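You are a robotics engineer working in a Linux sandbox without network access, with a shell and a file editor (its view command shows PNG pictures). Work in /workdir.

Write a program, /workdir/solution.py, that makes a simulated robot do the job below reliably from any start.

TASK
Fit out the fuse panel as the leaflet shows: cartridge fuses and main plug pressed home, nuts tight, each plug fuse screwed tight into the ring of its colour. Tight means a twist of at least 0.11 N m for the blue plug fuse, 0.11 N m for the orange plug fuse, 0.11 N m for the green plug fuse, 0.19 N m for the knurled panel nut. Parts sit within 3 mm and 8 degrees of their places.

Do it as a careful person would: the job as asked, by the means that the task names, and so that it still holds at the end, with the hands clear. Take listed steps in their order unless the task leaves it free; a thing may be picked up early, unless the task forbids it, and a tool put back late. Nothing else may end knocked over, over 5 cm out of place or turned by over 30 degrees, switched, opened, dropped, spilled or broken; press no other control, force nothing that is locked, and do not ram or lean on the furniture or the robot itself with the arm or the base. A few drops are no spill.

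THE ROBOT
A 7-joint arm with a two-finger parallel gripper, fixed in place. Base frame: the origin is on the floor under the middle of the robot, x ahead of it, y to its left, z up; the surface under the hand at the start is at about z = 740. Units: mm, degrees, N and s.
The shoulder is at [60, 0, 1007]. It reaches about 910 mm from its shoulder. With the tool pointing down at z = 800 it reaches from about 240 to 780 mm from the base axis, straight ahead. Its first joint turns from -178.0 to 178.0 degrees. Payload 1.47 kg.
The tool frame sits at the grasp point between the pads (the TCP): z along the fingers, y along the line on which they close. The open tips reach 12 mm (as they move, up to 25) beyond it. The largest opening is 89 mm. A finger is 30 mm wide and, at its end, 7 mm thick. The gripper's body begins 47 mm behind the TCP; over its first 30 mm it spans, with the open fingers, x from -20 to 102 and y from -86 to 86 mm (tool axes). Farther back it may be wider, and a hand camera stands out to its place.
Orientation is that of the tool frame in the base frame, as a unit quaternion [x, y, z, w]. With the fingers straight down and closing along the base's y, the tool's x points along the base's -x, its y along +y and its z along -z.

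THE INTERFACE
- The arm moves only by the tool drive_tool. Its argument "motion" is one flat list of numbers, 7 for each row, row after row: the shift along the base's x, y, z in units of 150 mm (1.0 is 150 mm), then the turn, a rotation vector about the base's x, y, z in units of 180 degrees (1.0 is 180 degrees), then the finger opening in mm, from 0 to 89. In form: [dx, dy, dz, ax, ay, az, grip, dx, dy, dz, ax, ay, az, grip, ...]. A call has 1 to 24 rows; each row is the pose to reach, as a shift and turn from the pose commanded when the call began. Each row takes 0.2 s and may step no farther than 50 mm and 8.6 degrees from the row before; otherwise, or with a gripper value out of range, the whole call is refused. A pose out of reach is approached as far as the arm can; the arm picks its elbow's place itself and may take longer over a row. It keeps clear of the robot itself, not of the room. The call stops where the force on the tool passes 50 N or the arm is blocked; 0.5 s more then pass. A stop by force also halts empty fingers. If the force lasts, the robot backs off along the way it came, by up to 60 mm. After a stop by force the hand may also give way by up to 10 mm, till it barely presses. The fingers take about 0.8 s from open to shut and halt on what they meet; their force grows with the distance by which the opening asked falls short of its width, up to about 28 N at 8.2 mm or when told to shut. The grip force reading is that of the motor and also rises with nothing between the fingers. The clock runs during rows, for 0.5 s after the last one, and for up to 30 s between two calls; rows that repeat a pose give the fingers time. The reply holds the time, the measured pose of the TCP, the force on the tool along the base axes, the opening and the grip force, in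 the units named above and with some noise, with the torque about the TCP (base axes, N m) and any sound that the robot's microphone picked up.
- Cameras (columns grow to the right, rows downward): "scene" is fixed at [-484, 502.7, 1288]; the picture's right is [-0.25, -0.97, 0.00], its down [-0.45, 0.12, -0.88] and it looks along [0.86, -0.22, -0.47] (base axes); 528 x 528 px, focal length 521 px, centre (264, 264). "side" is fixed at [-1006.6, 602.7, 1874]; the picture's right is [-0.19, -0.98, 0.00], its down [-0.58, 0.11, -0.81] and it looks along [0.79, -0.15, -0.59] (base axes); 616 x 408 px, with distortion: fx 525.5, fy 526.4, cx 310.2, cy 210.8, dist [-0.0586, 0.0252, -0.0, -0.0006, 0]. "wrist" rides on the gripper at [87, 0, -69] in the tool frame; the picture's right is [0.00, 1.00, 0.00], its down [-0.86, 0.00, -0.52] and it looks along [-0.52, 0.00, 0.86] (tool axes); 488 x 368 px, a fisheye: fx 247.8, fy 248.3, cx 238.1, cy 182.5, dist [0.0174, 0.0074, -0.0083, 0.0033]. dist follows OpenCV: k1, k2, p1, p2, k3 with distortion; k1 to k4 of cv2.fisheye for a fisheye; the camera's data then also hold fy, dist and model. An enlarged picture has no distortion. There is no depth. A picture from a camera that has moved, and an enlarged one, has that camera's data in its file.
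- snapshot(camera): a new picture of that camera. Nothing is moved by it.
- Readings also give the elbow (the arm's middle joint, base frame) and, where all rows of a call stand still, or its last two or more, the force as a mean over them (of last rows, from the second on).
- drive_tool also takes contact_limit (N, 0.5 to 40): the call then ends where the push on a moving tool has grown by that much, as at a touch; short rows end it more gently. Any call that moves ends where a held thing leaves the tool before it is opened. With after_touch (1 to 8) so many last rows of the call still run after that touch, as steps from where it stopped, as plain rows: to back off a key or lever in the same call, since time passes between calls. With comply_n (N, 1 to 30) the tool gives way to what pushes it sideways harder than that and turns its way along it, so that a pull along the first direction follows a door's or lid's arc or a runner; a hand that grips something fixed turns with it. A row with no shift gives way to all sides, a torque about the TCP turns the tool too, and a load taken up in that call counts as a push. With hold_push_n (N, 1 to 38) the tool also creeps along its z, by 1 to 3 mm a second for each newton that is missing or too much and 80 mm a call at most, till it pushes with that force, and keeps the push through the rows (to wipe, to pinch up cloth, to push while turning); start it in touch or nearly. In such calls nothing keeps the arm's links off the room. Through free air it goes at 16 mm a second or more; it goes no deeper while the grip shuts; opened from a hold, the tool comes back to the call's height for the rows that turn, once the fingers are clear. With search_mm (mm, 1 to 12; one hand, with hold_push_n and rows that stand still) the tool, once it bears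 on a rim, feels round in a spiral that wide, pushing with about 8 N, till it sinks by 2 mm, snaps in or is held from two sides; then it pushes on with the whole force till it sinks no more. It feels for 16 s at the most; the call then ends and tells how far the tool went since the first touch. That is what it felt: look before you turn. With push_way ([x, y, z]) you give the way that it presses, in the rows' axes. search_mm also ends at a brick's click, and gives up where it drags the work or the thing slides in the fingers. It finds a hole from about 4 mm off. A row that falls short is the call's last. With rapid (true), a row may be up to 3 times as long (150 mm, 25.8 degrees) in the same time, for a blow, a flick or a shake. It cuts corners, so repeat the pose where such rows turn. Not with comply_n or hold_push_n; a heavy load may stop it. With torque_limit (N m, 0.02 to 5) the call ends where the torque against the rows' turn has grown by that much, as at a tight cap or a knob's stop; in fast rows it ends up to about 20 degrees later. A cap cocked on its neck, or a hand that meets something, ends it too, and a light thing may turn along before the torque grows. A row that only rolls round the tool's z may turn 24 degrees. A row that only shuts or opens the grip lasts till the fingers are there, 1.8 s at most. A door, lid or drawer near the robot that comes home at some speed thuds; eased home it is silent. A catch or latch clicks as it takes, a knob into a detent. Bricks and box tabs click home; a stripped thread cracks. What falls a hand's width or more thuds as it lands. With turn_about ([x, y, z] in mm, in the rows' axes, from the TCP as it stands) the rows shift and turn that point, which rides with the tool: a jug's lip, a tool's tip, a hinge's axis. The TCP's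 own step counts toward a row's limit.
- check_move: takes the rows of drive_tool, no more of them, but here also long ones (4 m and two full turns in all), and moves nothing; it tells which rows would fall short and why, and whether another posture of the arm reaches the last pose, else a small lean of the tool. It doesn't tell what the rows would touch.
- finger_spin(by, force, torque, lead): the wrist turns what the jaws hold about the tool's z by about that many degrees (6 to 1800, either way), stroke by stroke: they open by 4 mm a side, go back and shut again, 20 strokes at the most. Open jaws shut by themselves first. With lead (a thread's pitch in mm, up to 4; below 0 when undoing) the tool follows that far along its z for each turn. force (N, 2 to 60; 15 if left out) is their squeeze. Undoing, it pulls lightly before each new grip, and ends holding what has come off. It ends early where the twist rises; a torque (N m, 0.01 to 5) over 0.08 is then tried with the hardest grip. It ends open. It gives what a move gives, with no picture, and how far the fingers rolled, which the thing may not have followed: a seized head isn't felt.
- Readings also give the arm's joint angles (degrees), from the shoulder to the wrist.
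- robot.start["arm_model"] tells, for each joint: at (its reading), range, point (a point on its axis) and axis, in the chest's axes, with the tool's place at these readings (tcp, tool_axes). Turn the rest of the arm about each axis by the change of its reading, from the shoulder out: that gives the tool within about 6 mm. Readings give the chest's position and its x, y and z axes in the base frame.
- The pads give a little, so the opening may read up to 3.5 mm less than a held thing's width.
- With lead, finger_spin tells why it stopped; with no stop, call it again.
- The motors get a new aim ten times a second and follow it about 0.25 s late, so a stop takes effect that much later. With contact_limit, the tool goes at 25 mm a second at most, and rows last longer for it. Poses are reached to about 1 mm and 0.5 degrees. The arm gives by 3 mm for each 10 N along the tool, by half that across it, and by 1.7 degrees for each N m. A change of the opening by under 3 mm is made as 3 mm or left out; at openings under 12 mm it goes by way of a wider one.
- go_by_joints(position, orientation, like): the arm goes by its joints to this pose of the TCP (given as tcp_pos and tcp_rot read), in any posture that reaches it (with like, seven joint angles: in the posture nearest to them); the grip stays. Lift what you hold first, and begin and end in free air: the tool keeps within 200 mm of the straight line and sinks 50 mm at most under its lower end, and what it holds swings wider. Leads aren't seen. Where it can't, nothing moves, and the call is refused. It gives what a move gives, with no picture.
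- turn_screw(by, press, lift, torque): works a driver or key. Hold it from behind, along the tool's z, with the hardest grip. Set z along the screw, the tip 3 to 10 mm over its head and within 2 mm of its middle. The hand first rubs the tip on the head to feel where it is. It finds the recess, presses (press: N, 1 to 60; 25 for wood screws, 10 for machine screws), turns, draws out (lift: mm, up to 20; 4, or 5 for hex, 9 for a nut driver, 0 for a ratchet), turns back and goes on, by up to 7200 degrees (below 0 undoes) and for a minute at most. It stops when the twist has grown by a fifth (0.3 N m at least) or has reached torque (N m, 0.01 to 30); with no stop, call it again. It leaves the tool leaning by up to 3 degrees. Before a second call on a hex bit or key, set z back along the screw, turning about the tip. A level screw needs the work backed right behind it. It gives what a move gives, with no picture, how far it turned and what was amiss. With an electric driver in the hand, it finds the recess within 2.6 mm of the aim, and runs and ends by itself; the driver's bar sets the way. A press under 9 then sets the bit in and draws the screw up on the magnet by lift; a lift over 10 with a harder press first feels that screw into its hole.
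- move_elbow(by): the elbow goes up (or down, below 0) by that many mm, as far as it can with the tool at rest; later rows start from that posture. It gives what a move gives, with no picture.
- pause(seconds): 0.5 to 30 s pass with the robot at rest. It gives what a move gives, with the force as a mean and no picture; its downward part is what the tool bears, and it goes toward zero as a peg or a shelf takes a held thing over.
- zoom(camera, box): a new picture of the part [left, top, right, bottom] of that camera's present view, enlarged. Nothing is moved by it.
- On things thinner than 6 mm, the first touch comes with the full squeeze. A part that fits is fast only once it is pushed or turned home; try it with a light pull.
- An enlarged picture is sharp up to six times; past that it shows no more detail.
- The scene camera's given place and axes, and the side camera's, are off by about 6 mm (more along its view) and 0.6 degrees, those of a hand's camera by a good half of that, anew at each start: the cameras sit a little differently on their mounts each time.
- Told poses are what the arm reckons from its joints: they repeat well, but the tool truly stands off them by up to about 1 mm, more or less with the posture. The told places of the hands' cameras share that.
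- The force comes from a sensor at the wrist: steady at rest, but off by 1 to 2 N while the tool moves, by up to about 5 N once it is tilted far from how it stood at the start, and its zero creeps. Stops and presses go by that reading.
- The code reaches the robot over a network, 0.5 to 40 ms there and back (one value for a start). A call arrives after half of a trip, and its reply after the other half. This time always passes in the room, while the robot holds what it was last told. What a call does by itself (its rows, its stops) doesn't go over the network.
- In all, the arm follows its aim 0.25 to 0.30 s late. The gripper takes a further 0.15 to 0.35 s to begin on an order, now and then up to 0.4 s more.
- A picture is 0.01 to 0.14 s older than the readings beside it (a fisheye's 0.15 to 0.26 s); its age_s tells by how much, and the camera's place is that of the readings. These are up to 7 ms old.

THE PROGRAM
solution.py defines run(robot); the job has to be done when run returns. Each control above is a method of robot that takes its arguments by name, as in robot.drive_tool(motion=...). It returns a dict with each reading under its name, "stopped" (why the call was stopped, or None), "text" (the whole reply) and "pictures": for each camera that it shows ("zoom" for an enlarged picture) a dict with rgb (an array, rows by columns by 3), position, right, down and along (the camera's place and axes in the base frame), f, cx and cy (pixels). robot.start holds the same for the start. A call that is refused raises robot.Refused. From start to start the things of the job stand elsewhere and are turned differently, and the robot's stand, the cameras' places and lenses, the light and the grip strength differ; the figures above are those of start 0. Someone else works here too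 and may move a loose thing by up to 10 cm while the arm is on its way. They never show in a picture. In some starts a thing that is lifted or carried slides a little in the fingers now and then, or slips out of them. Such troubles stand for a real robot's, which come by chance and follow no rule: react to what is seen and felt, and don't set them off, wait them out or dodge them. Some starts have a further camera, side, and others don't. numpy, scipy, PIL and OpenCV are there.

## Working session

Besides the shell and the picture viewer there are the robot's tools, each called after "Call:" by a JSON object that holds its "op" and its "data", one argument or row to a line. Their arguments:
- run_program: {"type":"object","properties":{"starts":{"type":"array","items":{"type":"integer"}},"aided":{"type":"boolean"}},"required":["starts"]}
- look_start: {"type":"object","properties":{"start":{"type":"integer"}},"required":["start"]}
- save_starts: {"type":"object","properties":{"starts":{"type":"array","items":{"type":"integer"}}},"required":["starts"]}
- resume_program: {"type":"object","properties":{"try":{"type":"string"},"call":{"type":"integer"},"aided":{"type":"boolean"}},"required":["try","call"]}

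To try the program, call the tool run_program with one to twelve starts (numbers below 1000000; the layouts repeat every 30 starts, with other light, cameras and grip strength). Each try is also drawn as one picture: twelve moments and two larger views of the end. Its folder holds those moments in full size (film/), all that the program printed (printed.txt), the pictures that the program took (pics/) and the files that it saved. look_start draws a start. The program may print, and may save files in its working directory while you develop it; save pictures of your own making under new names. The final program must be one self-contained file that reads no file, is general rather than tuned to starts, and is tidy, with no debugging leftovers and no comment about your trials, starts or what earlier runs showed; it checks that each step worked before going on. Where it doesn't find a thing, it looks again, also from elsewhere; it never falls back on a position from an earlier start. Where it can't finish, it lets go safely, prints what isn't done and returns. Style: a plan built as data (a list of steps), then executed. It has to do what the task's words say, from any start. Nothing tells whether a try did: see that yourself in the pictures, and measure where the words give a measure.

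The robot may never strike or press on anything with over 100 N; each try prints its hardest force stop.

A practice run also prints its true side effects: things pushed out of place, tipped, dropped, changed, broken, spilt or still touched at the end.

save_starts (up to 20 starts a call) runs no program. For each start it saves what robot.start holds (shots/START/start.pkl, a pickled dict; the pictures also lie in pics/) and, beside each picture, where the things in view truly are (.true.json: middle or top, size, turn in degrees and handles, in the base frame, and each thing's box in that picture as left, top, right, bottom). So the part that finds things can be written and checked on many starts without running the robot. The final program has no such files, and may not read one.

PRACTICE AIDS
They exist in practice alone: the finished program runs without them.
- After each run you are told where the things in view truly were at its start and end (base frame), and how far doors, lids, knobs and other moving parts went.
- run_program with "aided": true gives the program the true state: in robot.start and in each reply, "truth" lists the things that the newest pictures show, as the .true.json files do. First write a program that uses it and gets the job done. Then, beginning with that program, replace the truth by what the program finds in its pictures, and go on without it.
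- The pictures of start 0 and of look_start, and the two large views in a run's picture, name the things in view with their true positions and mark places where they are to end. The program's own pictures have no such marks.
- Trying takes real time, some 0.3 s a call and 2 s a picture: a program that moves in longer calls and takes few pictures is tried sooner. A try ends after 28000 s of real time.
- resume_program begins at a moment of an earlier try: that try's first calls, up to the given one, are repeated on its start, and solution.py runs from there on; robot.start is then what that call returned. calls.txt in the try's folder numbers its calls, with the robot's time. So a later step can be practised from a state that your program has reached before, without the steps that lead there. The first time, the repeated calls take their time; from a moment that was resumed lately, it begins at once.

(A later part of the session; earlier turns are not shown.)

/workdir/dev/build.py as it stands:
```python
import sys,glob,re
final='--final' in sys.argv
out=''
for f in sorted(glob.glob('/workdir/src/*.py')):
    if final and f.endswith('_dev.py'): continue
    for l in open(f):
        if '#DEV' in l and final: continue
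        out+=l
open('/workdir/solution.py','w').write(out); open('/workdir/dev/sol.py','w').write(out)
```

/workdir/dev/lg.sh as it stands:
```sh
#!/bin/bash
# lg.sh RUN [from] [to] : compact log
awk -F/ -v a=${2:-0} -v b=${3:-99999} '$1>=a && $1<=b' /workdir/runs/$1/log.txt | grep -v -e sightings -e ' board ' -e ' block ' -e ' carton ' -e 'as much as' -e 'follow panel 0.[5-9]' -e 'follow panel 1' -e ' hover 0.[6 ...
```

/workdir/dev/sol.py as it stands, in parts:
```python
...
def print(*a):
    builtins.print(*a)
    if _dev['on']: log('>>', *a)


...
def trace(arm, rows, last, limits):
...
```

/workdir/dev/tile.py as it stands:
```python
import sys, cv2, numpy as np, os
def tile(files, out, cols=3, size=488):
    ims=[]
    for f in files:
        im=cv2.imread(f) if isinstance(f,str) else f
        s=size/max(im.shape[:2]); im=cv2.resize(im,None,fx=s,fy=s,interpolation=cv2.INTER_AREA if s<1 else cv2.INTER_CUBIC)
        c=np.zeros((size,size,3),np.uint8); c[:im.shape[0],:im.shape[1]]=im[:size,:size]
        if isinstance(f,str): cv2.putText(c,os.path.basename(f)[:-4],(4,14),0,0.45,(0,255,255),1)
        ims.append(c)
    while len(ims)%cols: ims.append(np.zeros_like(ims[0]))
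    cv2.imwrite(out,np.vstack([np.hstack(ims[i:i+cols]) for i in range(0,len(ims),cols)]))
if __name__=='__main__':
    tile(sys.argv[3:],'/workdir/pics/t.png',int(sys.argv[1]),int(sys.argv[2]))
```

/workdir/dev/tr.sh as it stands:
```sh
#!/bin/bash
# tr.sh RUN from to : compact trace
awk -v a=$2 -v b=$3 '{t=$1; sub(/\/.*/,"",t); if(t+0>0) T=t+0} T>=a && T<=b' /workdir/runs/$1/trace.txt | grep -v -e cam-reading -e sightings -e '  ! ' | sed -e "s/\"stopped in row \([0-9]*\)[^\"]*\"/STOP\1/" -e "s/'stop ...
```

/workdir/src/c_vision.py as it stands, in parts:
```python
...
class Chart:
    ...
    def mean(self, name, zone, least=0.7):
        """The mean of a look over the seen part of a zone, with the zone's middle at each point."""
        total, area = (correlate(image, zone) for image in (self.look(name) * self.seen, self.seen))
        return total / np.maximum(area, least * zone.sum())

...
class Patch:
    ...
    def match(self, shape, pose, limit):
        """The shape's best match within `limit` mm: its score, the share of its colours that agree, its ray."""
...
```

```bash
cd /workdir; bash dev/tr.sh 011_start11 944 960; ls runs/011_start11/d*_95*; python3 - <<'E'
import re,glob,numpy as np
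for r in ['011_start11','011_start6']:
    rows=[]
    for l in open(f'runs/{r}/trace.txt'):
        m=re.match(r'\s+([\d.]+) (\d+) .*Mz (\S+) w (\S+)',l)
        if m and float(m[4])>45: rows.append((float(m[1]),float(m[3])))
    a=np.array(rows)
    for k in range(0,2000,250):
        s=a[(a[:,0]>=k)&(a[:,0]<k+250),1]
        if len(s): print(r,k,len(s),s.mean().round(3),s.std().round(3))
E
bash dev/lg.sh 011_start11 1806 | cut -c1-170
```

```text
 944.0 10 p [188.3 613.1 816.9] lag [-0.13 -0.28 0.23] F [-0.1 -0.9 -0.1] Mz 0.02 w 69.7 q [-78 -34 162 107 121 2 -170] 
944/1343 examine nut 0.88 at [-354.7 -106.4 7.2] tilt 0.6 err [-0.6 0. 0.2] t0
944/1343 grip cost -0.24 onward -4.85 width 23.70 gap 16 pitch 0.00 posture [608.98 -57.86 0.57 0.42]
 945.9 1 p [188.3 613.1 816.9] lag [-0.13 -0.28 0.23] F [-0.3 -1.0 -0.1] Mz 0.0 w 39.4 q [-78 -34 162 107 121 2 -170] 
 948.8 9 p [207.3 667.3 823.9] lag [-0.38 0.36 0.18] F [0.0 0.6 -0.5] Mz 0.01 w 39.4 q [-81 -59 140 60 35 71 -73] 
949/1347 hover 0.96 [-0.42 0. 0.15]
 950.8 3 {c: 5} p [206.4 667.6 791.] lag [-0.09 0.16 0.41] F [0.0 0.3 0.2] Mz 0.01 w 39.4 q [-81 -62 141 62 37 68 -74] 
 952.4 5 {c: 4} p [207.5 666.9 776.7] lag [-0.81 0.54 -0.05] F [0.0 0.4 0.1] Mz 0.01 w 39.4 q [-81 -63 141 62 37 67 -74] 
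 954.2 6 {c: 4} p [206.5 667.7 769.2] lag [-0.5 0.06 -0.02] F [-0.1 0.5 0.1] Mz 0.01 w 39.4 q [-81 -64 141 62 38 66 -74] 
 955.8 1 p [206. 667.9 769.3] lag [0. -0.14 -0.12] F [-0.3 0.2 0.0] Mz 0.01 w 0.0 q [-81 -64 141 62 37 66 -74] 
956/1353 >> nut 2: the fingers did not close on the part
956/1353 ===== nut 2 1
 956.8 2 p [206. 667.9 769.3] lag [0. -0.14 -0.12] F [-0.2 0.4 0.2] Mz 0.01 w 0.0 q [-81 -64 141 62 37 66 -74] 
 958.3 1 p [206.1 667.9 769.3] lag [-0.1 -0.14 -0.12] F [-0.1 0.4 0.2] Mz 0.01 w 8.2 q [-81 -64 141 62 37 66 -74] 
011_start11 0 52 0.018 0.028
011_start11 250 57 0.044 0.035
011_start11 500 37 0.055 0.03
011_start11 750 16 0.021 0.019
011_start11 1000 9 0.018 0.026
011_start11 1250 14 0.011 0.017
011_start11 1500 29 0.004 0.026
011_start11 1750 34 0.0 0.03
011_start6 0 36 -0.005 0.009
011_start6 250 29 -0.025 0.023
011_start6 500 50 -0.02 0.028
011_start6 750 17 -0.044 0.021
1806 stroke 83.80 left 0.38 z 805.90 [-0.3 1.6 -0.7] twist -0.15 32.30 STOP
   tw -0.15 0.17 0.19
1818 inspect 0.78 [0.55 1.24 0.23] [0.1 -0.54 1.24] at [35.1 -32.5 36.2] tilt 0.2 err [1.1 -0.3 1.2] t0
1818 ===== plug fuse 4 0
1820 ring {'blue': np.float32(1.0), 'orange': np.float32(0.0), 'green': np.float32(0.0)}
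1823 examine blue plug fuse 0.73 at [225.1 -108.1 27.2] tilt 0.5 err [0.6 0.2 1.2] t0
1828 examine blue plug fuse 0.74 at [225.7 -108.5 28.1] tilt 0.4 err [0.7 -0.4 2.1] t0
1828 grip cost -12.92 onward -13.42 width 32.90 gap 16 pitch 0.00 posture [534.27 18.76 0.4 0.04]
1849 in hand blue plug fuse 0.85 [0.79 -0.02 3.9 0.05 0.11 -0.] held [0.36 -0.03 34.65] at [89.6 -32.5 74.3] tilt 0.1 err [0.3 -0.1 1.3] t0
1849 in hand blue plug fuse 0.86 [0.7 -0.02 4.01 0.08 0.12 -0.] held [0.28 -0.04 34.76] at [89.6 -32.5 74.1] tilt 0.1 err [0.4 -0.1 1.1] t0
1856 felt (0, 0) height 5.06 side [0.21 0.15] [0.21 -0.15] [-0.1 0.7 0.2]
1873 stroke 285.80 left 3.69 z 809.90 [1.8 -0.7 3.1] twist 0.02 32.60 None
1884 stroke 222.20 left 1.37 z 806.60 [-0.3 -1. -0.2] twist -0.16 32.60 STOP
   tw -0.15 0.18 0.21
1897 inspect 0.76 [0.24 1.54 0.22] [-0.21 -0.13 1.54] at [89.8 -32.1 36.5] tilt 0.2 err [0.7 0.6 1.5] t0
1897 ===== main plug 0
1901 examine main plug 0.82 at [-207.7 88.3 22.5] tilt 1.8 err [-0.1 1.2 0.5] t0
1906 examine main plug 0.86 at [-207. 88. 23.8] tilt 0.2 err [0.2 0.5 1.8] t0
1906 grip cost 50.42 onward 8.54 width 42.60 gap 16 pitch 30.00 posture [605.71 3.11 29.84 1.35]
1922 in hand main plug 0.86 [-0.22 -0.24 -0.14 0.58 0.95 0.24] held [0.84 -0.24 18.15] at [-44.7 0.3 82.3] tilt 0.9 err [0.5 0.3 1.3] t0
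1927 felt (0, 0) height 9.21 side [-0.16 -0.11] [0.14 0.49] [-0.4 -0.1 0.5]
1945 ! ['heard: snap']
1950 pressed 22 height 1.49
1959 inspect 0.68 [0.46 0.85 1.04] [0.46 -0. 0.85] at [-44.5 -0. 45.9] tilt 1.0 err [1. 0.2 0.9] t0ls: cannot access 'runs/011_start11/d*_95*': No such file or directory
```

```bash
cd /workdir; cat dev/ed.py dev/mock.py dev/allmock.sh; cat runs/012_start7/printed.txt | cut -c1-220 | head -40
```

```text
def sub(p,*pairs):
    import glob
    p=glob.glob(f'/workdir/src/{p}_*.py')[0] if len(p)==1 else p
    s=open(p).read()
    for a,b in zip(pairs[::2],pairs[1::2]):
        if '...' in a and a not in s:
            h,t=a.split('...',1); i=s.index(h); j=s.index(t,i+len(h))+len(t); s=s[:i]+b+s[j:]
        else:
            assert s.count(a)==1,(p,s.count(a),a); s=s.replace(a,b)
    open(p,'w').write(s)
# A crude stand-in for the robot: perfect moves, vision replaced by the truth. Only for catching errors in the planners.
from data import *
from sol import *
import builtins
S._dev['say']='-v' in sys.argv
class Refused(Exception): pass
NAME={'knurled panel nut':PANEL_NUT,'panel cover':PANEL_COVER,'cartridge fuse':CARTRIDGE_FUSE,'main plug':PLUG,**{k.name:k for k in PLUG_FUSES.values()}}
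class Mock:
    Refused=Refused
    def __init__(s,k):
        s.D=D=load(k); s.start=D['start']; s.T=toolof(s.start); s.w=88.8; s.t=0; s.j7=s.start['joint angles'][6]; s.held=None; s.tw=0; s.F=0; s.pics=0; s.calls=0
        s.panel=truepose(th(D,'fuse panel')[0],740); s.parts=[]
        for t in D['truth']:
            if t['name'] in NAME:
                kind=NAME[t['name']]; P=truepose(t)
                if kind is PANEL_COVER: P[2,3]=740
                elif kind is CARTRIDGE_FUSE: P=P@spin(y=90+t['tilt'])
                else: P=P@spin(x=t['tilt'])
                s.parts.append([kind,P])
        s.mount=inverse(s.T)@View(s.start['pictures']['wrist'],None).told
    def reply(s,stop=None,text=''):
        s.calls+=1
        return dict(t=s.t,tcp_pos=list(s.T[:3,3]),tcp_rot=list(Rot.from_matrix(s.T[:3,:3]).as_quat()),contact_force=[0,0,s.F],moment=[0,0,s.tw],width=s.w,stopped=stop,text=text,pictures={},**{'joint angles':[0,0,0,0,0,0,s.j7]})
    def seat(s,P):
        return min(PLAN,key=lambda st:np.linalg.norm((s.panel@st.seat)[:2,3]-P[:2,3]))
    def drive_tool(s,motion,contact_limit=None,torque_limit=None):
        rows=np.array(motion).reshape(-1,7); assert len(rows)<=24; T0=last=s.T; s.t+=.5; stop=None; s.tw=0
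        for r in rows:
            T=shift(*r[:3]*150)@turned(T0,spin(*r[3:6]*180)); tb=turn_between(last,T); roll=np.linalg.norm(np.cross(tb,last[:3,2]))<.5 and apart(T,last)<1
            if apart(T,last)>50 or np.linalg.norm(tb)>(24.01 if roll else 8.6): raise Refused(f'row {apart(T,last)} {tb}')
            s.t+=max(.2,apart(T,last)/25 if contact_limit else 0); last=T
            if posture(T)[0]>649: builtins.print('OUT OF REACH',posture(T)[0]); return s.reply(None,'out of reach')
            s.j7+=wrap(posture(T)[1]-s.j7)
            if abs(s.j7)>175: builtins.print('J7',s.j7)
            if r[6]==0 and not s.held and s.w>0:
                p=min(s.parts,key=lambda p:np.linalg.norm(p[1][:3,3]-carry(T,(0,0,22)))); s.t+=1
                if np.linalg.norm(p[1][:3,3]-carry(T,(0,0,22)))<20:
                    s.held=(p,inverse(T)@p[1]); s.w=min(p[0].grips,key=lambda g:abs(g.width-s.w+10)).width
                else: s.w=0
            elif r[6]>0: s.held=None; s.t+=(s.w!=r[6]); s.w=r[6]
            s.F=0
            if s.held:
                p,h=s.held; P=T@h; st=s.seat(P); Z=s.panel@st.seat
                if np.hypot(*(P-Z)[:2,3])<3:
                    rest=Z[2,3]+{'nut':5.7,'cov':0,'car':4,'mai':8}.get(p[0].name[:3],5)
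                    if contact_limit and P[2,3]<rest: T=shift(z=rest-P[2,3])@T; stop='touch'
                    if p[0] is PLUG and P[2,3]<rest+1: s.F=12
                    if isinstance(st.fasten,Screw) and P[2,3]<Z[2,3]: s.tw=.02*(Z[2,3]-P[2,3])/st.fasten.pitch*360; stop='torque' if torque_limit and s.tw>.1 else None
                low=carry(T@h,p[0].points)[:,2].min()
                if low<739.9: T=shift(z=740-low)@T; stop='touch' if contact_limit else None
                p[1]=T@h
            elif s.w==0:
                p=min(s.parts,key=lambda p:np.linalg.norm(p[1][:3,3]-carry(T,(0,0,32)))); Z=s.panel@s.seat(p[1]).seat
                if apart(Z,p[1])<10:
                    top=carry(Z,p[0].points)[:,2].max()+tip_reach(0)
                    if T[2,3]<top: T=shift(z=top-T[2,3])@T; s.F=40; p[1][2,3]=Z[2,3]; stop='touch' if contact_limit else None
            s.T=T
            if stop: break
        return s.reply(stop)
    def pic(s,name):
        s.pics+=1; C=s.T@s.mount
        return dict(pictures={name:{**s.start['pictures']['wrist'],'position':C[:3,3],'right':C[:3,0],'down':C[:3,1],'along':C[:3,2]}})
    def snapshot(s,camera): return s.pic('wrist')
    def zoom(s,camera,box): return s.pic('zoom')
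def go(k):
    R=Mock(k); D=R.D; cal=pickle.load(open('/workdir/dev/cal.pkl','rb'))
    def meas(kind,shape,guesses,views,limit,*a):
        c=[p for p in R.parts if p[0] is kind and apart(p[1],guesses[0])<limit+8]
        return (min(c,key=lambda p:apart(p[1],guesses[0]))[1].copy(),.9) if c else (guesses[0],0)
    S.measure=meas; S.Bench.follow_panel=lambda self,*a: self.panel
    S.Bench.search_panel=lambda self,*a: setattr(self,'panel',R.panel)
    def calib(eye,*a): eye.fix=cal[k][0]; return R.panel,.9
    S.calibrate=calib; S.prepare=lambda f,st: st; S.Fitter.ATTEMPTS=1
    def sweep(self):
        SWEEP(self); return [mk(v[1],v[2],self.camera.eye) for v in D['views'][:3]]
    S.Handler.sweep=sweep
    def ring(self,step):
        self.look_at((self.bench.panel@step.seat)[:3,3],45); return dict(zip(SOCKETS,['blue','orange','green','blue']))[tuple(step.seat[:2,3])]
    S.Fitter.ring_colour=ring
    S.Eye.learn_wood=(lambda f:lambda self,px: f(self,px))(LW)
    t0=time.time(); S.run(R); builtins.print('start',k,'robot',round(R.t),'calls',R.calls,'pics',R.pics,'cpu',round(time.time()-t0))
SWEEP=S.Handler.sweep; LW=S.Eye.learn_wood
if __name__=='__main__':
    for k in sys.argv[1:]:
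        if k!='-v': go(int(k))
cd /workdir; python3 dev/build.py; cd dev; (timeout 570 python3 mock.py 0 1 2 4 6 7 8 9 -v > /tmp/m1.txt 2>&1 &  timeout 570 python3 mock.py 10 11 12 13 14 15 16 17 -v > /tmp/m2.txt 2>&1; wait); cat /tmp/m1.txt /tmp/m2.txt | grep -e '^start' -e '^set down' -e '^OUT' -e Error -e '^[a-z ]*[0-9]*: the' -e ': no ' -e 'while' -e File -e 'width 42' | cut -c1-170
start 0.0 [66, -40, -31, 125, -19, 91, -139] hd 19 off [0.0, 0.0, 0.0] elb [22.0, -150.0, 1261.0] None []
  up 1.1 [47, -35, -19, 125, -11, 88, -148] hd 19 off [0.1, 0.0, -0.2] elb [-12.0, -104.0, 1276.0] None []
go 6.1 [29, -8, 5, 107, 1, 81, -1] hd 35 off [0.6, 0.2, 0.0] elb [69.0, 10.0, 1304.0] None []
  up 6.9 [29, -8, 5, 107, 1, 81, -1] hd 35 off [0.4, 0.0, 0.1] elb [69.0, 10.0, 1304.0] None []
go 10.5 [42, -21, 1, 132, 0, 69, -90] hd 43 off [0.0, -0.7, 0.0] elb [18.0, -37.0, 1299.0] None []
  up 11.3 [42, -21, 1, 132, 0, 69, -90] hd 43 off [0.1, -0.6, 0.0] elb [18.0, -37.0, 1299.0] None []
  up 12.2 [42, -21, 1, 132, 0, 69, -90] hd 43 off [0.0, -0.6, 0.0] elb [18.0, -37.0, 1299.0] None []
go 14.3 [32, 18, -6, 97, 2, 66, -91] hd 27 off [0.2, 0.0, 0.1] elb [182.0, 69.0, 1269.0] None []
  up 15.2 [32, 18, -6, 97, 2, 66, -91] hd 27 off [0.2, 0.1, 0.0] elb [182.0, 69.0, 1270.0] None []
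go 18.6 [37, 17, 9, 110, -4, 53, -158] hd 45 off [0.4, 0.1, 0.2] elb [165.0, 89.0, 1271.0] None []
  up 19.4 [37, 17, 9, 110, -4, 53, -158] hd 45 off [0.6, -0.1, 0.4] elb [165.0, 89.0, 1271.0] None []
roll 23.7 [77, 20, -35, 110, 14, 54, 150] hd 45 off [0.5, -0.1, 0.4] elb [122.0, 131.0, 1267.0] None []
roll 28.0 [37, 17, 9, 110, -3, 53, -158] hd 45 off [0.2, 0.1, 0.3] elb [163.0, 88.0, 1272.0] None []
roll 32.5 [77, 20, -35, 110, 14, 54, 150] hd 45 off [0.1, 0.0, 0.6] elb [122.0, 131.0, 1267.0] None []
  up 33.8 [48, 17, -4, 110, 1, 53, 159] hd 45 off [0.5, 0.0, 0.4] elb [153.0, 99.0, 1272.0] None []
go 38.9 [42, -19, -6, 152, -3, 47, 2] hd 37 off [-0.1, -0.2, 0.0] elb [29.0, -35.0, 1301.0] None []
go 41.6 [53, -15, -28, 147, 16, 54, -80] hd 36 off [0.2, -0.1, 0.1] elb [61.0, -39.0, 1302.0] None []
go 44.6 [54, 23, -31, 102, 14, 59, -9] hd 27 off [-0.1, -0.3, 0.1] elb [175.0, 111.0, 1258.0] None []
  up 45.8 [34, 21, -8, 102, 3, 58, -2] hd 27 off [0.4, -0.1, 0.1] elb [190.0, 78.0, 1263.0] None []
  up 46.6 [34, 21, -8, 102, 3, 58, -2] hd 27 off [0.4, -0.1, -0.3] elb [191.0, 78.0, 1263.0] None []
21.7
```

```bash
cd /workdir; ls runs/011_start11/d*_94* ; python3 dev/tile.py 2 500 runs/011_start11/d*_949_*.jpg runs/011_start11/d*_1922_*.jpg; bash dev/tr.sh 011_start11 1922 1960 | cut -c1-150
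```

```text
runs/011_start11/d093_941_nut.jpg
runs/011_start11/d094_944_nut.jpg
runs/011_start11/d095_949_nut.jpg
1922/2940 in hand main plug 0.86 [-0.22 -0.24 -0.14 0.58 0.95 0.24] held [0.84 -0.24 18.15] at [-44.7 0.3 82.3] tilt 0.9 err [0.5 0.3 1.3] t0
1922/2942 follow panel 0.91 [-0.36 0.13 2.25 0. 0.07 -0.06]
 1922.8 2 p [493.4 520.5 825.9] lag [-0.42 -0.28 -0.36] F [-0.5 -0.6 0.0] Mz 0.03 w 42.5 q [18 49 48 93 -76 50 85] 
 1923.6 1 p [494. 520. 821.4] lag [-0.66 -0.17 0.04] F [-1.1 0.1 -0.4] Mz -0.02 w 42.5 q [18 49 48 92 -76 51 86] 
 1924.4 1 p [493.6 520. 819.1] lag [-0.5 -0.06 -0.27] F [-0.5 0.0 -0.5] Mz 0.0 w 42.5 q [18 50 47 92 -77 50 86] 
 1926.7 16 {c: 3.5} p [493.9 520.6 812.] lag [-0.64 -0.54 -13.47] F [-0.4 -0.1 0.5] Mz 0.01 w 42.5 q [19 50 47 92 -77 50 86] [STOP9]
1927/2954 felt (0 0) height 9.21 side [-0.16 -0.11] [0.14 0.49] [-0.4 -0.1 0.5]
 1927.7 2 p [493.9 520.4 811.5] lag [0.02 0.18 -4.] F [-0.5 -0.1 4.7] Mz 0.0 w 42.5 q [19 50 46 92 -78 49 87] 
 1928.4 1 p [493.9 520.6 808.3] lag [0.02 -0.04 -3.44] F [-1.4 -1.8 4.2] Mz 0.03 w 42.5 q [19 50 46 92 -78 49 87] 
 1929.2 1 p [493.8 520.4 807.7] lag [-0.08 -0.24 -5.75] F [-1.0 -2.0 7.2] Mz 0.05 w 42.5 q [19 50 46 92 -78 49 87] 
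 1930.0 1 p [493.7 520.4 807.4] lag [-0.09 -0.68 -6.72] F [-1.6 -2.5 9.1] Mz 0.02 w 42.5 q [19 50 46 92 -78 49 87] 
 1930.8 1 p [493.7 520.2 807.4] lag [0. 0.2 0.] F [1.4 2.5 -0.4] Mz 0.03 w 42.5 q [19 50 46 93 -78 49 88] 
 1932.0 1 p [493.7 519.8 807.8] lag [0. 0.6 -0.4] F [-0.4 -0.3 -0.3] Mz 0.02 w 49.3 q [19 50 46 93 -78 49 88] 
 1934.3 2 {c: 12} p [478.1 515.6 847.6] lag [0.36 1.05 -0.31] F [-0.4 -0.2 -0.2] Mz 0.0 w 49.3 q [17 44 49 96 -74 50 86] 
 1936.4 7 p [503.3 521.9 857.6] lag [-0.39 0.73 -0.19] F [-0.4 0.5 -0.2] Mz 0.0 w 49.3 q [24 64 57 56 -49 80 24] 
 1937.7 1 p [503.2 522. 857.3] lag [-0.29 0.63 0.11] F [-0.6 0.2 -0.3] Mz 0.0 w 0.0 q [24 64 57 56 -49 80 24] 
 1938.8 2 {c: 4} p [503. 523.1 846.] lag [-0.38 0.15 -0.47] F [-0.9 0.5 0.1] Mz 0.0 w 0.0 q [24 64 56 57 -49 79 24] 
 1941.1 13 {c: 4} p [502.6 522.7 838.9] lag [-0.07 0.08 -11.96] F [-0.5 0.6 0.6] Mz 0.0 w 0.0 q [23 65 56 58 -49 78 25] [STOP8]
 1942.0 2 p [502.7 522.7 838.8] lag [-0.01 0.02 -4.4] F [-2.3 -1.3 7.3] Mz 0.01 w 0.0 q [24 65 56 58 -49 78 25] 
 1943.0 2 p [502.6 522.5 838.4] lag [-0.22 -0.17 -8.5] F [-3.1 -1.4 11.6] Mz 0.0 w 0.0 q [23 64 56 58 -49 78 25] 
 1944.0 2 p [502.3 523.1 837.3] lag [-0.4 -1.19 -11.9] F [-3.0 -2.9 15.6] Mz 0.01 w 0.0 q [23 64 56 58 -49 78 25] 
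 1945.0 2 p [502.3 522.5 833.] lag [-0.87 -1.34 -11.73] F [-3.0 -1.4 15.7] Mz 0.0 w 0.0 q [23 65 55 59 -49 77 25] ['heard: snap']
 1946.0 2 p [502.3 522.5 832.9] lag [-1.33 -1.76 -15.7] F [-3.6 -3.2 20.7] Mz 0.04 w 0.0 q [23 65 55 59 -49 77 25] 
 1946.8 1 p [502.3 522.5 832.9] lag [-1.92 -2.57 -17.02] F [-2.2 -1.3 21.1] Mz 0.06 w 0.0 q [23 64 55 60 -49 76 25] 
 1947.6 1 p [502.3 522.4 833.] lag [-2.21 -2.87 -18.22] F [-0.6 0.9 21.5] Mz 0.05 w 0.0 q [22 64 55 60 -49 76 25] 
 1948.3 1 p [502.3 522.4 832.9] lag [-2.14 -2.78 -19.] F [-1.0 0.4 23.1] Mz 0.05 w 0.0 q [22 64 55 60 -49 76 25] 
 1949.5 3 p [502.3 522.5 833.1] lag [0. -0.1 -0.2] F [-0.9 1.3 2.0] Mz 0.01 w 0.0 q [23 64 55 60 -49 76 25] 
1950/3000 pressed 22 height 1.49
 1951.9 2 {c: 12} p [501.8 522.3 876.4] lag [0.44 -0.27 0.5] F [-0.5 0.7 -0.2] Mz 0.0 w 0.0 q [24 61 55 57 -47 81 24] 
 1953.8 1 p [502.3 522. 876.5] lag [-0.06 0.03 0.4] F [-0.5 1.0 -0.1] Mz 0.0 w 70.0 q [24 61 55 57 -47 81 24] 
 1955.6 6 p [495.9 510.6 889.] lag [0.03 0.25 -0.14] F [-0.8 0.1 -0.4] Mz -0.02 w 70.0 q [7 50 61 86 -54 57 38] 
 1958.8 12 p [469.1 497.1 879.6] lag [0.25 -0.08 0.55] F [-0.4 -0.4 0.0] Mz -0.01 w 70.0 q [-6 46 65 108 -75 36 -2] 
1959/3012 follow panel 0.94 [-0.1 -0.2 2.33 0.02 0.05 -0.03]
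1959/3012 inspect 0.68 [0.46 0.85 1.04] [0.46 -0. 0.85] at [-44.5 -0. 45.9] tilt 1.0 err [1. 0.2 0.9] t0
1959/3012 >> done: main plug
```

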